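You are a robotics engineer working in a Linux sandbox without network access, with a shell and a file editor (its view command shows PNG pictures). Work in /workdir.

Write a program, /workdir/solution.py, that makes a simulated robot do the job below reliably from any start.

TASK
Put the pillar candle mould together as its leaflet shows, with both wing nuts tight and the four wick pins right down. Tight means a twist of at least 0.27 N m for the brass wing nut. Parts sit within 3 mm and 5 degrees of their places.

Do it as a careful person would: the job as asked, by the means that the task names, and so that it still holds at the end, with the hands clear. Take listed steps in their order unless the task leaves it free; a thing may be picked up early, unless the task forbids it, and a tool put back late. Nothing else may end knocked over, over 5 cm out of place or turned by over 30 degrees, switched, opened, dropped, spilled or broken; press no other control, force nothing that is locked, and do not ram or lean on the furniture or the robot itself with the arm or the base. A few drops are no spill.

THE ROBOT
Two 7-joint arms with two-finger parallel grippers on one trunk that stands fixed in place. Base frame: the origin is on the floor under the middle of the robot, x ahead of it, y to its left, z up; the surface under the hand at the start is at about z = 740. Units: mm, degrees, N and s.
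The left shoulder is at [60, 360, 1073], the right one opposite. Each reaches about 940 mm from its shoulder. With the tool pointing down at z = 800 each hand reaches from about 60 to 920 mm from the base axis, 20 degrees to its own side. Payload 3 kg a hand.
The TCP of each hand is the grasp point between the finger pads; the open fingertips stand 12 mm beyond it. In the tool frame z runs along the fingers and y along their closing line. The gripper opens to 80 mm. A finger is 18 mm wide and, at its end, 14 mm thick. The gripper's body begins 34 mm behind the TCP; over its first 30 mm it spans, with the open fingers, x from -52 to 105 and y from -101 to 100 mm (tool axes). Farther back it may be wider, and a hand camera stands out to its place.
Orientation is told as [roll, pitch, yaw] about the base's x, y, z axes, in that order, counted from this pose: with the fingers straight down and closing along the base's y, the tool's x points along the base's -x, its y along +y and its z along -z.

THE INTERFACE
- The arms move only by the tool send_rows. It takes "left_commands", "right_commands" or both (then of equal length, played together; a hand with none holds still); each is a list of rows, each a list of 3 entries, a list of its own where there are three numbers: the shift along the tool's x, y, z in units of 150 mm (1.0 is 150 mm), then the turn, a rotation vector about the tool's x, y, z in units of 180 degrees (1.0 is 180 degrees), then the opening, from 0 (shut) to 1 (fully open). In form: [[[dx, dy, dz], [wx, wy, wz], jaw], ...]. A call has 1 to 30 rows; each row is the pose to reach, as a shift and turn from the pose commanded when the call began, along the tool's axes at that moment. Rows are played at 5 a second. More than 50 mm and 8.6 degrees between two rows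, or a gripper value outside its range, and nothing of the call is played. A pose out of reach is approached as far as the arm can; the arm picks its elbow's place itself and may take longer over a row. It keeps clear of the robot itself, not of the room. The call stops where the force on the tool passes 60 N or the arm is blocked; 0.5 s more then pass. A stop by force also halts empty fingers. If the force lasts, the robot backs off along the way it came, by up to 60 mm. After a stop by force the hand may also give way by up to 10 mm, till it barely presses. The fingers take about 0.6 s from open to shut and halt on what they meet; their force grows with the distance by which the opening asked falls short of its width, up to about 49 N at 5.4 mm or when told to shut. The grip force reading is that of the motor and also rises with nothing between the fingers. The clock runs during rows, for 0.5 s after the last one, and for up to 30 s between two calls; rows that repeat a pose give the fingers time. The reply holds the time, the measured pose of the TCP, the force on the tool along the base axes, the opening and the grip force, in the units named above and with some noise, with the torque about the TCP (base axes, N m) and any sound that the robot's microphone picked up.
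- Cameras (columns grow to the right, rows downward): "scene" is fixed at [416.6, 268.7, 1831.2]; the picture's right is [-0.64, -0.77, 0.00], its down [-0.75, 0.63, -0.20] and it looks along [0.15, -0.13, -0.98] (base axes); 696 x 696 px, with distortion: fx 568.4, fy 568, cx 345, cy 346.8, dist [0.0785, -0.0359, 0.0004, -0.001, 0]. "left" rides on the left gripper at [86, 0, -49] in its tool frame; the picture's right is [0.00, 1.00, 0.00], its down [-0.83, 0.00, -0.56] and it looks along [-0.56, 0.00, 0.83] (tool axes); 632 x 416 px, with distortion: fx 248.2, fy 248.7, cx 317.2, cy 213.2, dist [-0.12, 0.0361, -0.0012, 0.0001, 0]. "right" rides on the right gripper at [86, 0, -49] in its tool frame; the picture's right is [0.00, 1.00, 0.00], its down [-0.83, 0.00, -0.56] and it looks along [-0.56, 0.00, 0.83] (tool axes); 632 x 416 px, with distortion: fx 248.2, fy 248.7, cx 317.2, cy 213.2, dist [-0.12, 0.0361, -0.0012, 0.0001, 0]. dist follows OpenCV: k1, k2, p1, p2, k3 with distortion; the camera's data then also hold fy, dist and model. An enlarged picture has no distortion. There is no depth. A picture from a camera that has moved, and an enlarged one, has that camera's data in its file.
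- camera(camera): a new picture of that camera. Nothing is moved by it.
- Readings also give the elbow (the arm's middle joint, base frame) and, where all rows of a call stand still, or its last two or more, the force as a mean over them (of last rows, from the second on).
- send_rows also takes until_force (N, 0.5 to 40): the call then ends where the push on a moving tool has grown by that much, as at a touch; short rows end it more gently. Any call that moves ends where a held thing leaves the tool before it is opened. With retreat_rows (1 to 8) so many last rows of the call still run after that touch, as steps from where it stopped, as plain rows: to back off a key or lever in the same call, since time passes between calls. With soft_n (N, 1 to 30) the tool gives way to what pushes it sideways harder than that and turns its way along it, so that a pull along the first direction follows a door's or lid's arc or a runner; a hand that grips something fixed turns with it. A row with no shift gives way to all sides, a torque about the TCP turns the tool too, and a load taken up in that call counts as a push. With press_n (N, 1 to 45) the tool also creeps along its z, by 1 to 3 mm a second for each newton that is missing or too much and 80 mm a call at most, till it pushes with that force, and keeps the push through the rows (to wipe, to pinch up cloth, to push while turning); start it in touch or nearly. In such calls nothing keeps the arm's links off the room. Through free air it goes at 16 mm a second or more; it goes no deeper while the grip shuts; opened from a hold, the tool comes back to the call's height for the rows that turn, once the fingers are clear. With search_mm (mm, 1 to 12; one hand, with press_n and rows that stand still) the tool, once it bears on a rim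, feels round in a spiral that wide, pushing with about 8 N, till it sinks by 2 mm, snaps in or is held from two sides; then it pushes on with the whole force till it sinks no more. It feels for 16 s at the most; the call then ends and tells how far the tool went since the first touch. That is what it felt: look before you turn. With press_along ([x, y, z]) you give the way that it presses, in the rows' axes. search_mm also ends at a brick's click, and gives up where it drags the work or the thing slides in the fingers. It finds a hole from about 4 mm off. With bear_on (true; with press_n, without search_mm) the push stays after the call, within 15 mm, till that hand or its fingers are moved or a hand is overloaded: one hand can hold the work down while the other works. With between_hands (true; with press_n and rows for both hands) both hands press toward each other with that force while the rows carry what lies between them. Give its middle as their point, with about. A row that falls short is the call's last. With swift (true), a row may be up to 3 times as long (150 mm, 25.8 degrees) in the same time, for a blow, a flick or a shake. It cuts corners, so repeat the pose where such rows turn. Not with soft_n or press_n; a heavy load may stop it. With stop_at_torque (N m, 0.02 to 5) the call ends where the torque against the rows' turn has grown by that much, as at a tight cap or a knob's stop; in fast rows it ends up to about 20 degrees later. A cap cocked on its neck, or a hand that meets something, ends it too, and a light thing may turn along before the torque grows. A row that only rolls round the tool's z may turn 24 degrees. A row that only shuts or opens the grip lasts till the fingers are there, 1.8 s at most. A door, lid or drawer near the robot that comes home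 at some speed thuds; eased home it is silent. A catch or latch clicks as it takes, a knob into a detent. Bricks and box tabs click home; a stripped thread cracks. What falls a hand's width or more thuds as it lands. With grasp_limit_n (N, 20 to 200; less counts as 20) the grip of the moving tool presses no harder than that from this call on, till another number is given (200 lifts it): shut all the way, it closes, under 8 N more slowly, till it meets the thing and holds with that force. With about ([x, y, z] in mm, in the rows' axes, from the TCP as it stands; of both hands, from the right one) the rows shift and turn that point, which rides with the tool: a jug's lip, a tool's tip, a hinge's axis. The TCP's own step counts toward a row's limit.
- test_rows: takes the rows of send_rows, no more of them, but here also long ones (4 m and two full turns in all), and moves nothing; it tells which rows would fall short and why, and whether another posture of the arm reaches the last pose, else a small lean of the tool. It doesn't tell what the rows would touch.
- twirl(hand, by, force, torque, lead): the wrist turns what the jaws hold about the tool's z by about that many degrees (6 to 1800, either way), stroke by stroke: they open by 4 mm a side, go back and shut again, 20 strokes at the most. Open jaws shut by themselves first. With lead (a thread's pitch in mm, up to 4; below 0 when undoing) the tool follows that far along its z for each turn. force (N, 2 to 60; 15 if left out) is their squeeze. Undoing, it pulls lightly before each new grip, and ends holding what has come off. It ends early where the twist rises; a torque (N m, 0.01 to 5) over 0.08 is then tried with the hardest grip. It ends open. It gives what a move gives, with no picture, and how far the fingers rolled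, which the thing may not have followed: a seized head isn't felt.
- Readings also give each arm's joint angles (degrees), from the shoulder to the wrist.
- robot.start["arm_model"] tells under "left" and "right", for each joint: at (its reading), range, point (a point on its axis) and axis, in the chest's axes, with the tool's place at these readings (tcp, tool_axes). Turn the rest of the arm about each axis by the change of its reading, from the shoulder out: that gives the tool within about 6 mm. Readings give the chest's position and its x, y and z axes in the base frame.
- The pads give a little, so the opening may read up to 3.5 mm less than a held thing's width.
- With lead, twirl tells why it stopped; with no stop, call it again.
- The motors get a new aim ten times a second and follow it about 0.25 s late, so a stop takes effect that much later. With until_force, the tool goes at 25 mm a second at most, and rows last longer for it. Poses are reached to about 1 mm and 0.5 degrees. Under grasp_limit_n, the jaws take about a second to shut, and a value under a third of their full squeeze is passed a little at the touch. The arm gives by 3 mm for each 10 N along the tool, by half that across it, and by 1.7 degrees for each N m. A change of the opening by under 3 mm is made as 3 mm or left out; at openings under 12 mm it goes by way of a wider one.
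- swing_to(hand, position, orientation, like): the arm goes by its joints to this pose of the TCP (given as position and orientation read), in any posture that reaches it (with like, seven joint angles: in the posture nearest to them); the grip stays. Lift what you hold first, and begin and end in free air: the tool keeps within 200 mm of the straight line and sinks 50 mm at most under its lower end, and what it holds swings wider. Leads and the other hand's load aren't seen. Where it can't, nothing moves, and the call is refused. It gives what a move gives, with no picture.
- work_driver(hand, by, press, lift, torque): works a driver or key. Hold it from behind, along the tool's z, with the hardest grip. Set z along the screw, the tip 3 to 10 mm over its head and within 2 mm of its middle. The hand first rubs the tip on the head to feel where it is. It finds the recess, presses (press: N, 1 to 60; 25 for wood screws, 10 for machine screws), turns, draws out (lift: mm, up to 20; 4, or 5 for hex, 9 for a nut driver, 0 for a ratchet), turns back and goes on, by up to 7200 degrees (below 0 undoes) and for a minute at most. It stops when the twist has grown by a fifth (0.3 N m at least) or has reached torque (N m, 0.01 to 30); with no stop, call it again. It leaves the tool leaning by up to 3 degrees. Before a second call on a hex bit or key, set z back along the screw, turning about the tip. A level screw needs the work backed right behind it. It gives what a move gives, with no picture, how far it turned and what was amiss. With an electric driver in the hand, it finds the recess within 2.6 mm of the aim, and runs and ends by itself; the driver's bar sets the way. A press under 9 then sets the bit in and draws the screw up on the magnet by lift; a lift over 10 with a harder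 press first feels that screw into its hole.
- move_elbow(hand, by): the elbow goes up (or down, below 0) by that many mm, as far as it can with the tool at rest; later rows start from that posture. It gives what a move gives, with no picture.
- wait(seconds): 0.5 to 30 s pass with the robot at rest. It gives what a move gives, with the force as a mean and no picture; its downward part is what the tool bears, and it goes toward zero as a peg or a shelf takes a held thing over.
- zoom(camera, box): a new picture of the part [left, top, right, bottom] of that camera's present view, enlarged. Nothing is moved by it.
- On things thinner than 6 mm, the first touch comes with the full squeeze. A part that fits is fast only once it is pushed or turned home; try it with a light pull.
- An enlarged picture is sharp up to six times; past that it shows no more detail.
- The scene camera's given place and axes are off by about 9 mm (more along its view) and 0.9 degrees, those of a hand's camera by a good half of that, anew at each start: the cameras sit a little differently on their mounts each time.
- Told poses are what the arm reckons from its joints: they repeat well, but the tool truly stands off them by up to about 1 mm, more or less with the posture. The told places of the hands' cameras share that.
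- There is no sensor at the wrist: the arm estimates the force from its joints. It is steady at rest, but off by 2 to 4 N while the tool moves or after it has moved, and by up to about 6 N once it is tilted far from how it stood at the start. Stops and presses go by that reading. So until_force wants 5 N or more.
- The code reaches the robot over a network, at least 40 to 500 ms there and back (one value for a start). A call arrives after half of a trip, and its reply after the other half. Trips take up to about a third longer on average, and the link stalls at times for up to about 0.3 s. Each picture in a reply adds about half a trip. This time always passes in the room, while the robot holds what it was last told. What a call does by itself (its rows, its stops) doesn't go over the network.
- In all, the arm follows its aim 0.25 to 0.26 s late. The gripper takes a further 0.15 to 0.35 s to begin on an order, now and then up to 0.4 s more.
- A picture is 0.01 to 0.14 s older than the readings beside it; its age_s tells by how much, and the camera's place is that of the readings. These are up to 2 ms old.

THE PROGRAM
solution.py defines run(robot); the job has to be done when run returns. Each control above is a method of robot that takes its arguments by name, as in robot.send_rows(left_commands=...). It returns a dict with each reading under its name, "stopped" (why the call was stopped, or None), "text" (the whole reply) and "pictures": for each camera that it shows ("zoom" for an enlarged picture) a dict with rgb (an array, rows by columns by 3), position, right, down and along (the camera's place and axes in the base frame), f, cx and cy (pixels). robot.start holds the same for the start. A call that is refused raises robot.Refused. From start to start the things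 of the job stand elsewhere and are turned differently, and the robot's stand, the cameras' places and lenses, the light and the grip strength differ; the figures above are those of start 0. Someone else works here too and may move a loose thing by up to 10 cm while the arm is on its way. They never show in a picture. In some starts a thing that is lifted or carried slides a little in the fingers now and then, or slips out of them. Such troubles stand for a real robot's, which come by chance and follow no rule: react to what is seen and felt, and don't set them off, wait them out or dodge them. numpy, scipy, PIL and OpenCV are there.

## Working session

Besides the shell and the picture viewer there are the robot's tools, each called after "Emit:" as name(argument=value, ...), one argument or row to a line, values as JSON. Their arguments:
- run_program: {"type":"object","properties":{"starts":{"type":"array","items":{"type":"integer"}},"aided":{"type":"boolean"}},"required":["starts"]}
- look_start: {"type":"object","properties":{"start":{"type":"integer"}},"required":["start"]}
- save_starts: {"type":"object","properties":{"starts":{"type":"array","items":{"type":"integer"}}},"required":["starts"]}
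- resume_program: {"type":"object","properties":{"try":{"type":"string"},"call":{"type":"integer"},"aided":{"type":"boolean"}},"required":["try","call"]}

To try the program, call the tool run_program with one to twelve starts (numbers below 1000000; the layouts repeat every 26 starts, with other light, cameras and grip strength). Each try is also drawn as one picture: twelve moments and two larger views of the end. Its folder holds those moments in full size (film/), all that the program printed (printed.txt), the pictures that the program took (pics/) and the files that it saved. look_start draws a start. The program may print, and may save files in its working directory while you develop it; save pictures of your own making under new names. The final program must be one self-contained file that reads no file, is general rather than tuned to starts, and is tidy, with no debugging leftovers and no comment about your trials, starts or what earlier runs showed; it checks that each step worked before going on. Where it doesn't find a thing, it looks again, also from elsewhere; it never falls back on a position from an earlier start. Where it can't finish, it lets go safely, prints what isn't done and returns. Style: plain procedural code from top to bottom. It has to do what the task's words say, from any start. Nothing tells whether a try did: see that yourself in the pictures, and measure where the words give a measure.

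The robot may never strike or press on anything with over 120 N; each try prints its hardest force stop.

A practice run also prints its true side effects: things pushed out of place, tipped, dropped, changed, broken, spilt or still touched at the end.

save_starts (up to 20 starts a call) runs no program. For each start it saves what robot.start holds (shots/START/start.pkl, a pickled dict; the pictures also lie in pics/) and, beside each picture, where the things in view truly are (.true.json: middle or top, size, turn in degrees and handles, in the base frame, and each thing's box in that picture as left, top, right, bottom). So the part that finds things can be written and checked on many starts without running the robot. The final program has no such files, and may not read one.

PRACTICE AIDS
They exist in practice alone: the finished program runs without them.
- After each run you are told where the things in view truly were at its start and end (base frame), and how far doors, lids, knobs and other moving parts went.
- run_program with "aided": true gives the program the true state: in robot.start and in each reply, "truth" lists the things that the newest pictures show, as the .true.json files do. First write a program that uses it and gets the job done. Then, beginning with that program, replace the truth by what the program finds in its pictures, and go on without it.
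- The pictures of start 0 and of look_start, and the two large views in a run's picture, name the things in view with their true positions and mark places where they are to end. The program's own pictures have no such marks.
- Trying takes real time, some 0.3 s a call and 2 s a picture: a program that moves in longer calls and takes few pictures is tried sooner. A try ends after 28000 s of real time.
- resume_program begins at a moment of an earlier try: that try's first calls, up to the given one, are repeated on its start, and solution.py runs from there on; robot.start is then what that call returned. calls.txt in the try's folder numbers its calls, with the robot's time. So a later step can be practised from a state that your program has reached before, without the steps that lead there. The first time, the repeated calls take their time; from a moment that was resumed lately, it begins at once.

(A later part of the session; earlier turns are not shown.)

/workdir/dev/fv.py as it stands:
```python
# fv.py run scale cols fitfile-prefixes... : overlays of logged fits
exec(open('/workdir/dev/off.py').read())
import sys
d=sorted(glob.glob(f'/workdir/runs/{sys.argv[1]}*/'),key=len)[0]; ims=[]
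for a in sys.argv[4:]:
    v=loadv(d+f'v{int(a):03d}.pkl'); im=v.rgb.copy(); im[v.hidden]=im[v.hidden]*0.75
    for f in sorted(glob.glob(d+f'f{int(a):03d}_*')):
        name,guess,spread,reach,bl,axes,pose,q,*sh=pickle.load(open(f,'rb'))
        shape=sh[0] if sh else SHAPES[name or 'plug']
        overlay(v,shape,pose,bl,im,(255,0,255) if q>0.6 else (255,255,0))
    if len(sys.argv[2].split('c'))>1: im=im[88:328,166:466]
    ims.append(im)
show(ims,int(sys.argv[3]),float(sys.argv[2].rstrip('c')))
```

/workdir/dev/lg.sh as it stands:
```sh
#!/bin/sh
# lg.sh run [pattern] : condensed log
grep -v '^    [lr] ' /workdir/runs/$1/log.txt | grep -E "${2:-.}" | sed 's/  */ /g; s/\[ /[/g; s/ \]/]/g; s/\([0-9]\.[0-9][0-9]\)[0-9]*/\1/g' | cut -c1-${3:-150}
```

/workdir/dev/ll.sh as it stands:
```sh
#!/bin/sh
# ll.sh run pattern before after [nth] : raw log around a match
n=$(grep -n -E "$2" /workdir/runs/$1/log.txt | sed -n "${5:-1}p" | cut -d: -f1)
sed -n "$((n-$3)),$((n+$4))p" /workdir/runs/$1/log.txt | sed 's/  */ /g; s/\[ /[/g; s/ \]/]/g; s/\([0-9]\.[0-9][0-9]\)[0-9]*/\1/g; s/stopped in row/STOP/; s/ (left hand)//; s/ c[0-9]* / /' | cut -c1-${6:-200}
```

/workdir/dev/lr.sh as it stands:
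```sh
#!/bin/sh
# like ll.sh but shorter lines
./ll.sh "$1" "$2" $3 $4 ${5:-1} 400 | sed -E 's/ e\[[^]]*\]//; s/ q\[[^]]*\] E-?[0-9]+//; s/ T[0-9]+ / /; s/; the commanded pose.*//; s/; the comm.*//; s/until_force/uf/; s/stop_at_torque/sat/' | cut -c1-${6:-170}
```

```bash
cd /workdir/dev; ./lg.sh 038_start14 | sed -n '/=== nut/,$p' | head -60
```

```text
=== nut -128.0 t436.9 T360
pick nut@[592.14 315.51 740.22] namespace(hand='left', position=array([5
 fit nut v79 q0.97 n78 d[0.06 0.02 -0.01] r[-0.5 -0.22 -0.15]
 fit nut v80 q0.97 n58 d[-0.06 -0.01 0.01] r[-0.2 -0.44 0.31]
set_down nut@[592.22 315.48 740.2]
 fit nut v81 q0.97 n58 d[-0.31 0.09 -0.25] r[-0.12 0.19 -0.2]
examine nut@[478.78 446.76 739.9] [479.95 440.3 732.5]
 recognise nut v[82, 83] at [479.95 440.3 732.5]
EXAMINE nut 0.88 [481.37 448.35 739.86] 90.09
pick nut@[481.37 448.35 739.86] namespace(hand='left', position=array([4
 fit nut v84 q0.89 n78 d[-0.16 -0.98 -0.11] r[0.11 0.86 0.01]
Setback: the grip on the nut failed
clear_hand left
clear_hand right
audit 
look_at_mould 
 fit stand v85 q0.99 n149 d[0.46 -0.33 -0.03] r[-0. -0. 0.09]
 fit stand v85 q0.99 n149 d[0.01 -0. -0.03] r[-0. -0. 0.]
 fit plate v85 q0.99 n472 d[0.96 0.11 0.01] r[-0.04 -0.27 0.02]
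search nut@[481.2 447.37 739.75]
examine nut@[481.2 447.37 739.75] [482.3 440.89 732.5]
 recognise nut v[87, 88] at [482.3 440.89 732.5]
EXAMINE nut 0.84 [482.62 432.68 732.67] 0.59
STATE nut t514.3
=== nut -128.0 t514.3 T414
pick nut@[482.62 432.68 732.67] namespace(hand='left', position=array([4
 fit nut v89 q0.96 n73 d[0.24 0.14 -0.09] r[-0. 0.02 0.42]
 fit nut v90 q0.95 n60 d[0.27 -0.01 -0.12] r[0.26 0.46 -0.14]
insert nut@[482.78 433.35 732.7] -128.0 66.05
 fit nut v91 q0.95 n59 d[0.2 0.11 -0.03] r[0.06 -0.35 0.19]
 fit plate v91 q0.73 n43 d[0.09 -0.31 -0.] r[0. 0. -0.]
ARM [0.09 -0.31 -0.] 0.72
REST nut -0.07 [-0.1 1.5 2.2]
PULL [0. 0. 0.1] [1.3 3.4 -2.6]
screw_down nut@[680.31 317.5 843.03]
 fit nut v92 q0.89 n56 d[0.12 0.19 -0.27] r[0.02 0.07 -0.03]
NUT [0.12 0.19 7.25] 95.79
 fit nut v93 q0.89 n50 d[-0.33 0.23 -0.28] r[-0.01 0.01 0.88]
NUT [-0.33 0.23 6.35] -114.17
 fit nut v94 q0.89 n49 d[-0.33 0.21 0.03] r[-0.01 -0. 0.91]
NUT [-0.33 0.21 5.75] -114.02
 fit nut v95 q0.89 n48 d[-0.25 -0.01 -0.05] r[0.02 -0. 0.89]
NUT [-0.25 -0.01 5.07] -114.11
 fit nut v96 q0.84 n48 d[-0.26 0.1 0.02] r[-0.02 0.03 0.91]
NUT [-0.26 0.1 4.47] -114.18
 fit nut v97 q0.89 n51 d[-0.37 0.38 0.16] r[0.01 -0. 0.8]
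NUT [-0.37 0.38 4.01] -114.20
 fit nut v98 q0.83 n47 d[-0.4 0.16 -0.27] r[-0.01 0.09 1.02]
NUT [-0.4 0.16 3.11] -113.90
 fit nut v99 q0.87 n50 d[-0.3 0.17 0.13] r[-0.01 0.04 0.91]
NUT [-0.3 0.17 2.61] -114.17
 fit nut v100 q0.93 n51 d[-0.31 0.12 -0.19] r[-0. -0.01 0.8]
NUT [-0.31 0.12 1.8] -114.17
TWIST [-0.04 -0.01 0.01] -153.80 None
 fit nut v101 q0.89 n49 d[-0.46 0.03 0.05] r[-0.01 0.01 1.21]
NUT [-0.46 0.03 1.22] -116.09
 fit nut v102 q0.86 n54 d[-0.24 0.43 0.1] r[-0.03 0.06 1.2]
NUT [-0.24 0.43 0.69] -113.81
TWIST [0.04 0.03 -0.08] -30.2 None
 fit nut v103 q0.85 n49 d[-0.31 0.01 -0.1] r[-0. 0.03 1.62]
```

```bash
cd /workdir/dev; ./lr.sh 038_start14 "grip on the nut failed" 8 8; echo; ./lr.sh 038_start15 "grip on the nut failed" 8 5;  ./lr.sh 038_start15 "grip on the nut failed" 8 5 2; python3 fv.py 038_start14 1 3 82 83 84 87 88
```

```text
 l 2r p[483.9 440.3 845.4] a[-4.1 0.1 -0.1] F[-1.4 1.1 1.4] Tz-0.02 o51.9 g0.1 t471.6 
 l 11r p[484.6 433.9 845.2] a[-80.4 -0.1 0.1] F[0.9 1.7 2.5] Tz-0.07 o51.9 g0.2 t474.5 
 l 8r p[483.3 433.5 845.6] a[-80.3 50.2 0.1] F[2.3 1.1 -2.5] Tz0.48 o51.9 g0.1 t476.7 
 l 2r p[483.7 433.4 817.7] a[-80.3 50.1 0.2] F[1.2 0.6 0.] Tz0.24 o51.9 g0.1 t477.7 
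 fit nut v84 q0.89 n78 d[-0.16 -0.98 -0.11] r[0.11 0.86 0.01]
 l 2r p[483.8 433.2 773.] a[-80.6 50.1 -0.1] F[0.9 2.2 -1.6] Tz0.34 o51.9 g0.1 t478.9 
 l 5r p[483.9 432.9 748.3] a[-80.6 50.1 -0.1] F[1.7 1.7 -0.7] Tz0.32 o51.9 g0.1 t480.7 {'uf': 10} 
 l 3r p[483.8 432.5 749.6] a[-80.5 50. -0.1] F[1.7 2. 3.3] Tz0.34 o16.5 g65.9 t482.8 
Setback: the grip on the nut failed
clear_hand left
 l 3r p[483.7 432.5 749.6] a[-80.6 50.1 0.] F[1.9 2. -0.8] Tz0.34 o24.6 g0.0 t485.9 
 l 9r p[483.4 432.7 901.1] a[-80.7 50. 0.] F[1.6 1.4 -0.7] Tz0.21 o24.6 g0.0 t488.4 
clear_hand right
 r 3r p[380.1 -520.2 1100.3] a[-0.2 0.1 -0.2] F[-0.1 -0.9 -2.6] Tz-0.07 o80.1 g0.2 t490.7 
 r 2r p[380.1 -520.2 1100.3] a[-0.2 0.1 -0.2] F[-0.1 -0.9 -2.6] Tz-0.07 o80.1 g0.1 t491.7 
audit 
look_at_mould 

 l 2r p[461.9 422.7 861.6] a[53.5 0. -0.1] F[-0.4 0.5 0.1] Tz-0.2 o52.1 g0.2 t466.0 
 l 13r p[468.1 417.5 861.6] a[-34.7 -0.1 -0.2] F[-0.2 -0.6 -1.1] Tz0.02 o52.1 g0.1 t469.2 
 l 8r p[467. 417.5 861.6] a[-34.3 49.9 -0.4] F[-1.2 -3.3 -1.3] Tz-0.36 o52.1 g0.1 t471.3 
 l 2r p[467.3 417.2 834.1] a[-34.8 50.1 0.3] F[-1.2 -2.4 -1.8] Tz-0.26 o52.1 g0.0 t472.3 
 fit nut v76 q0.81 n79 d[0.57 -0.59 -0.03] r[3.24 -1.05 -1.92]
 l 2r p[468. 416.5 790.5] a[-36.6 50. 0.2] F[0.4 -3.1 -0.4] Tz-0.28 o52.1 g0.0 t473.5 
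 l 5r p[468. 416.3 766.4] a[-36.6 50. 0.2] F[0.2 -2.8 -0.1] Tz-0.17 o52.1 g0.0 t475.3 {'uf': 10} 
 l 3r p[468.2 416.2 767.] a[-36.3 50. -0.1] F[-0.4 -3.1 3.2] Tz-0.26 o16.8 g53.3 t477.2 
Setback: the grip on the nut failed
clear_hand left
 l 3r p[468.1 416.3 766.1] a[-36.3 49.9 -0.1] F[0.4 -2.9 -0.1] Tz-0.18 o24.6 g0.1 t479.8 
 l 9r p[467.3 416.2 918.8] a[-36.3 49.9 -0.1] F[-0.1 -3.1 -2.2] Tz-0.39 o24.6 g0.1 t482.2 
clear_hand right
 r 3r p[378.2 -519.1 1099.3] a[-0.1 0. 0.] F[-2.3 -1.3 0.5] Tz-0.11 o80.1 g0.1 t484.4 sed: invalid option -- '8'
Usage: sed [OPTION]... {script-only-if-no-other-script} [input-file]...

  -n, --quiet, --silent
                 suppress automatic printing of pattern space
      --debug
                 annotate program execution
  -e script, --expression=script
                 add the script to the commands to be executed
  -f script-file, --file=script-file
                 add the contents of script-file to the commands to be executed
  --follow-symlinks
                 follow symlinks when processing in place
  -i[SUFFIX], --in-place[=SUFFIX]
                 edit files in place (makes backup if SUFFIX supplied)
  -l N, --line-length=N
                 specify the desired line-wrap length for the 'l' command
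  --posix
                 disable all GNU extensions.
  -E, -r, --regexp-extended
                 use extended regular expressions in the script
                 (for portability use POSIX -E).
  -s, --separate
                 consider files as separate rather than as a single,
                 continuous long stream.
      --sandbox
                 operate in sandbox mode (disable e/r/w commands).
  -u, --unbuffered
                 load minimal amounts of data from the input files and flush
                 the output buffers more often
  -z, --null-data
                 separate lines by NUL characters
      --help     display this help and exit
      --version  output version information and exit

If no -e, --expression, -f, or --file option is given, then the first
non-option argument is taken as the sed script to interpret.  All
remaining arguments are names of input files; if no input files are
specified, then the standard input is read.

GNU sed home page: <https://www.gnu.org/software/sed/>.
General help using GNU software: <https://www.gnu.org/gethelp/>.
```

View /workdir/dev/m.png

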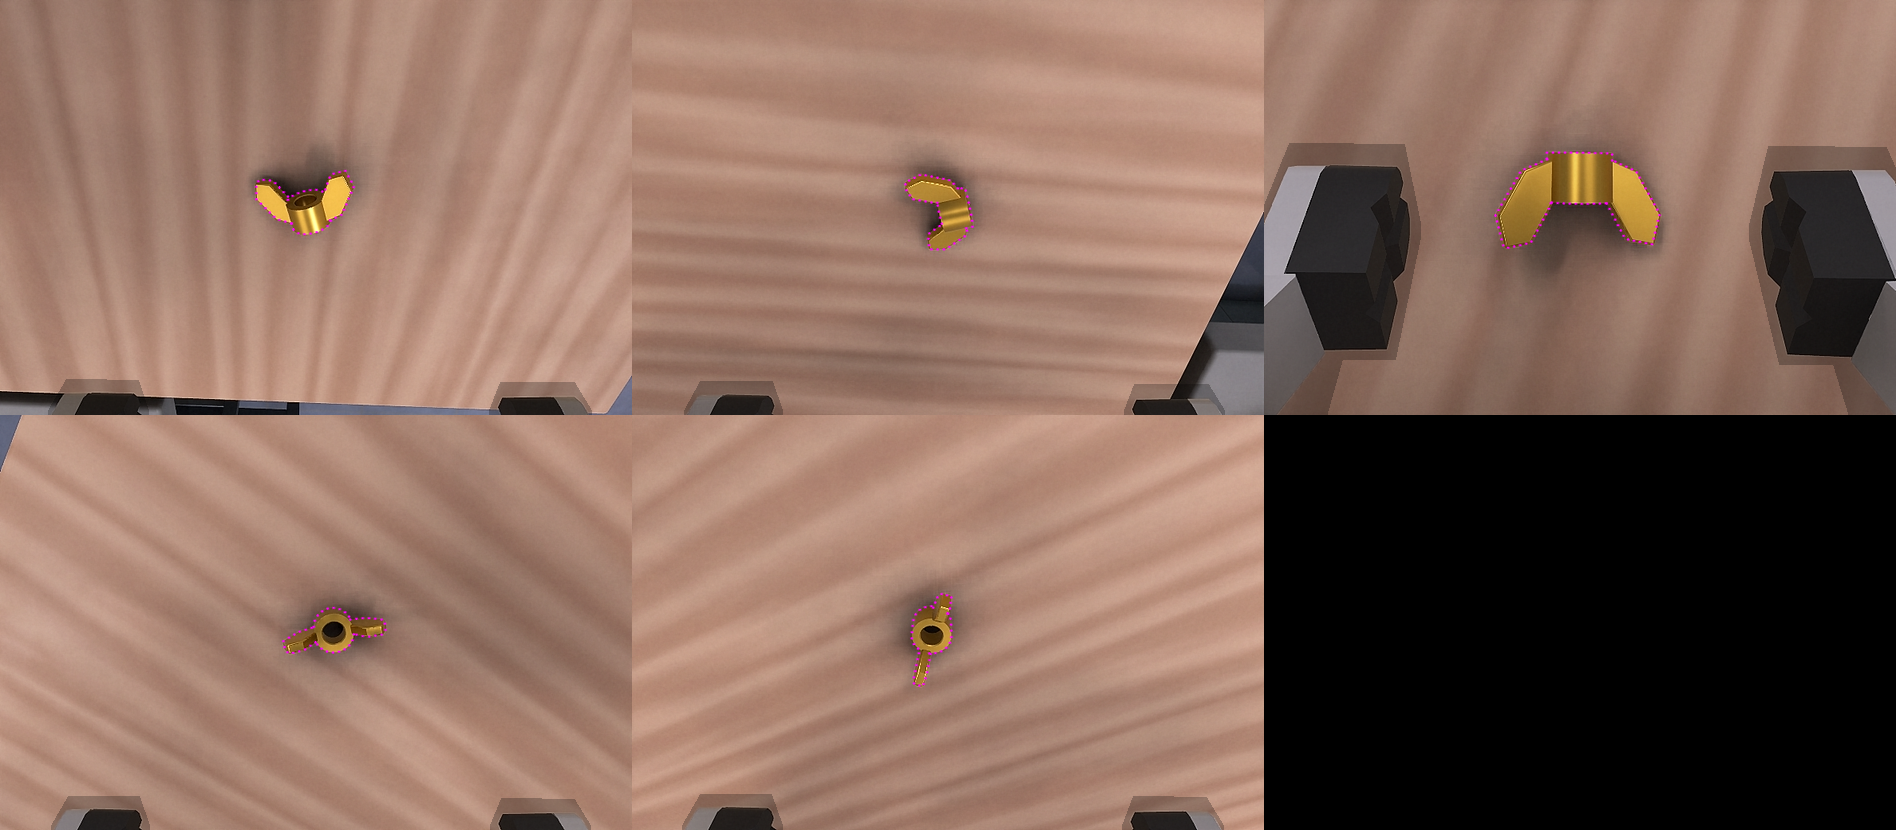

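```bash
cd /workdir/dev; python3 fv.py 038_start8 1 3 60 61 62 65 66 67; ./lr.sh 038_start8 "insert plate" 7 22; for r in 036_start1 036_start2 036_start4 036_start10 038_start14 038_start15; do echo $r; ./lg.sh $r | sed -n '/=== plate/,/STATE nut/p' | grep -v -E "^ARM|===|STATE" | head -12; done
```

```text
 l 2r p[829.1 148.9 883.9] a[-178. 15. 0.] F[0.3 -1.1 2.] Tz-0.13 o40.5 g0.2 t314.2 
 l 3r p[828.6 149.2 835.] a[-178. 15. 0.] F[0.3 2.3 1.] Tz-0.13 o40.5 g0.0 t315.4 
 fit plate v60 q0.87 n243 d[0.09 1.08 0.17] r[0. -0.01 0.44]
 l 2r p[829.2 150.3 835.2] a[-177.5 15. 0.] F[-0.2 -1.7 0.6] Tz-0.19 o40.5 g0.1 t316.6 
 l 10r p[829. 149.7 766.2] a[-177.5 15. 0.] F[-0.3 0.8 1.1] Tz-0.11 o40.5 g0.0 t320.1 {'uf': 10} 
 l 3r p[829.2 149.8 766.3] a[-177.5 14.9 0.1] F[1.7 0.6 2.] Tz-0.11 o28.2 g55.8 t321.7 
 fit plate v61 q0.97 n202 d[2.46 0. 0.28] r[-0.04 -0.21 -0.03]
insert plate@[831.55 149.9 753.13] 0.0 -184.84
 l 6r p[829.2 150.2 889.9] a[-177.5 14.9 0.] F[-0.1 -0.8 -1.7] Tz0.0 o27.9 g55.9 t323.7 
 l 4r p[697.1 132.2 890.3] a[-184.6 15.1 0.] F[0.3 1. -1.1] Tz-0.12 o27.9 g56.2 t325.1 
 l 2r p[697.5 132.3 879.8] a[-185.1 15.1 0.] F[0.3 2. -0.2] Tz-0.18 o27.9 g56.2 t326.1 
 fit plate v62 q0.92 n197 d[1.63 -0.38 -0.99] r[-0.09 0.05 -0.]
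 fit stand v62 q1.00 n73 d[0.67 0.08 -0.] r[0. 0. -0.]
ARM [0.67 0.08 -0.] 1.0
 l 2r p[698. 132. 872.3] a[-184.7 15. 0.1] F[-0.8 -0.2 -3.2] Tz-0.1 o27.9 g55.9 t327.3 
 l 12r p[698.1 132.7 866.8] a[-184.8 15. 0.1] F[0.4 0.2 -0.4] Tz0.05 o27.9 g55.9 t328.9 {'uf': 8} STOP 5: the force on the tool changed by as much as w 
REST plate 16.72 [0.4 0.2 -0.4]
 l 2r p[698.3 131.9 875.8] a[-184.7 15. 0.] F[1.4 0.5 -1.9] Tz-0.04 o27.9 g55.6 t329.8 
 fit plate v63 q0.92 n195 d[1.63 -0.21 -1.08] r[0.02 0.36 0.05]
 fit stand v63 q0.97 n72 d[0.38 -0.07 -0.] r[-0. 0. 0.]
ARM [0.38 -0.07 -0.] 0.97
 l 2r p[697.9 131.5 872.1] a[-184.8 14.6 -0.1] F[1.5 0. -1.1] Tz0.04 o27.9 g55.7 t331.0 
 l 12r p[697.5 132.3 865.8] a[-184.8 14.7 0.] F[-0.6 -0.3 -1.2] Tz0.05 o27.9 g56.9 t332.6 {'uf': 8} STOP 5: the force on the tool changed by as much as w 
REST plate 15.73 [-0.6 -0.3 -1.2]
 l 3r p[698.3 131.8 876.2] a[-184.8 14.7 0.] F[0.2 -0.2 -1.4] Tz-0.38 o27.9 g56.2 t333.7 
 fit plate v64 q0.91 n196 d[1.69 -0.4 -1.16] r[-0.1 0.05 -0.04]
 fit stand v64 q0.97 n72 d[0.5 -0.03 -0.] r[0. 0. -0.]
ARM [0.5 -0.03 -0.] 0.97
 l 2r p[697.4 131.5 872.4] a[-184.8 14.7 0.] F[0.3 -1. -0.6] Tz-0.1 o27.9 g55.5 t334.9 
 l 12r p[697.5 132.3 865.8] a[-184.8 14.7 0.] F[-0.7 0.6 -1.2] Tz-0.1 o27.9 g56.0 t336.4 {'uf': 8} STOP 4: the force on the tool changed by as much as w 
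036_start1
pick plate@[759. 113. 750.8]
 fit plate v66 q0.91 n237 d[-0.09 1.13 0.32] r[-0.01 0.03 0.39]
 fit plate v67 q0.87 n190 d[1.32 -0.3 -0.82] r[-0.05 -0.71 0.24]
insert plate@[760.22 114.24 751.94] 0.0 -184.31
 fit plate v68 q0.87 n188 d[1.16 -0.14 -1.04] r[-0.14 -0.06 -0.04]
 fit stand v68 q0.99 n77 d[0.66 -0.12 -0.] r[0. 0. 0.]
REST plate 2.04 [-1.8 1.2 -1.8]
 fit plate v69 q0.75 n223 d[-0.37 -0.85 0.29] r[-0.97 -0.03 0.77]
036_start2
pick plate@[751. 189. 742.4]
 fit plate v57 q0.89 n237 d[-1.99 1.54 0.19] r[0.01 0. -0.73]
 fit plate v58 q0.89 n188 d[1.32 -0.47 -1.09] r[0.17 -0.34 0.15]
set_down plate@[750.11 191.2 743.89]
 fit plate v59 q0.94 n194 d[0.84 0.26 -1.44] r[-0.22 -3.67 -0.19]
Setback: the arm stopped on its way: fell short
clear_hand left
set_down plate@[461.26 -20.97 744.54]
While putting down: the arm stopped on its way: fell short
clear_hand right
audit 
look_at_mould 
036_start4
pick plate@[795. 73. 757.8]
 fit plate v60 q0.98 n236 d[0.57 2.46 0.27] r[-0.01 0.02 -0.22]
 fit plate v61 q0.88 n185 d[1.39 -0.19 -1.15] r[0.09 -0.63 0.12]
insert plate@[796.99 75.59 759.22] 0.0 -190.80
 fit plate v62 q0.81 n184 d[1.62 -0.14 -1.01] r[-0.13 0.36 0.06]
 fit stand v62 q0.99 n80 d[1. 0.05 -0.] r[0. 0. 0.]
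REST plate 0.57 [-1.2 -0.8 -4.6]
 fit plate v63 q0.94 n240 d[1.01 0.08 0.23] r[-0.02 0.07 -0.06]
036_start10
038_start14
pick plate@[789. 177. 744.5] namespace(hand='left', position=array([7
 fit plate v75 q0.90 n242 d[0.53 -0.54 0.3] r[-0.03 0.02 0.03]
 fit plate v76 q0.97 n194 d[1.86 0.04 -0.05] r[-0.03 -0.59 0.01]
insert plate@[791.35 176.34 745.17] 0.0 -183.49
 fit plate v77 q0.94 n187 d[1.25 -0.11 -1.11] r[0.09 3.11 0.08]
 fit stand v77 q1.00 n74 d[0.51 0.02 -0.] r[0. 0. 0.]
REST plate -0.62 [-1.2 2.2 0.9]
 fit plate v78 q1.00 n248 d[1.48 -0.01 0.39] r[-0.1 0.26 0.05]
038_start15
pick plate@[793. 173. 761.5] namespace(hand='left', position=array([7
 fit plate v67 q0.96 n237 d[-0.67 1.38 0.21] r[0.01 -0.03 -0.42]
 fit plate v68 q0.84 n186 d[0.77 -0.28 -0.11] r[-0.02 -0.81 -0.21]
insert plate@[791.52 173.85 761.82] 0.0 -1.62
 fit plate v69 q0.87 n179 d[1.43 0.33 -1.08] r[-0.18 0.27 -0.41]
 fit stand v69 q0.97 n77 d[-0.49 0.07 -0.] r[0. -0. -0.]
REST plate 0.88 [0.5 0.4 -4.7]
 fit plate v70 q0.98 n239 d[0.85 -0.16 0.28] r[-0.08 -0.4 -0.04]
```

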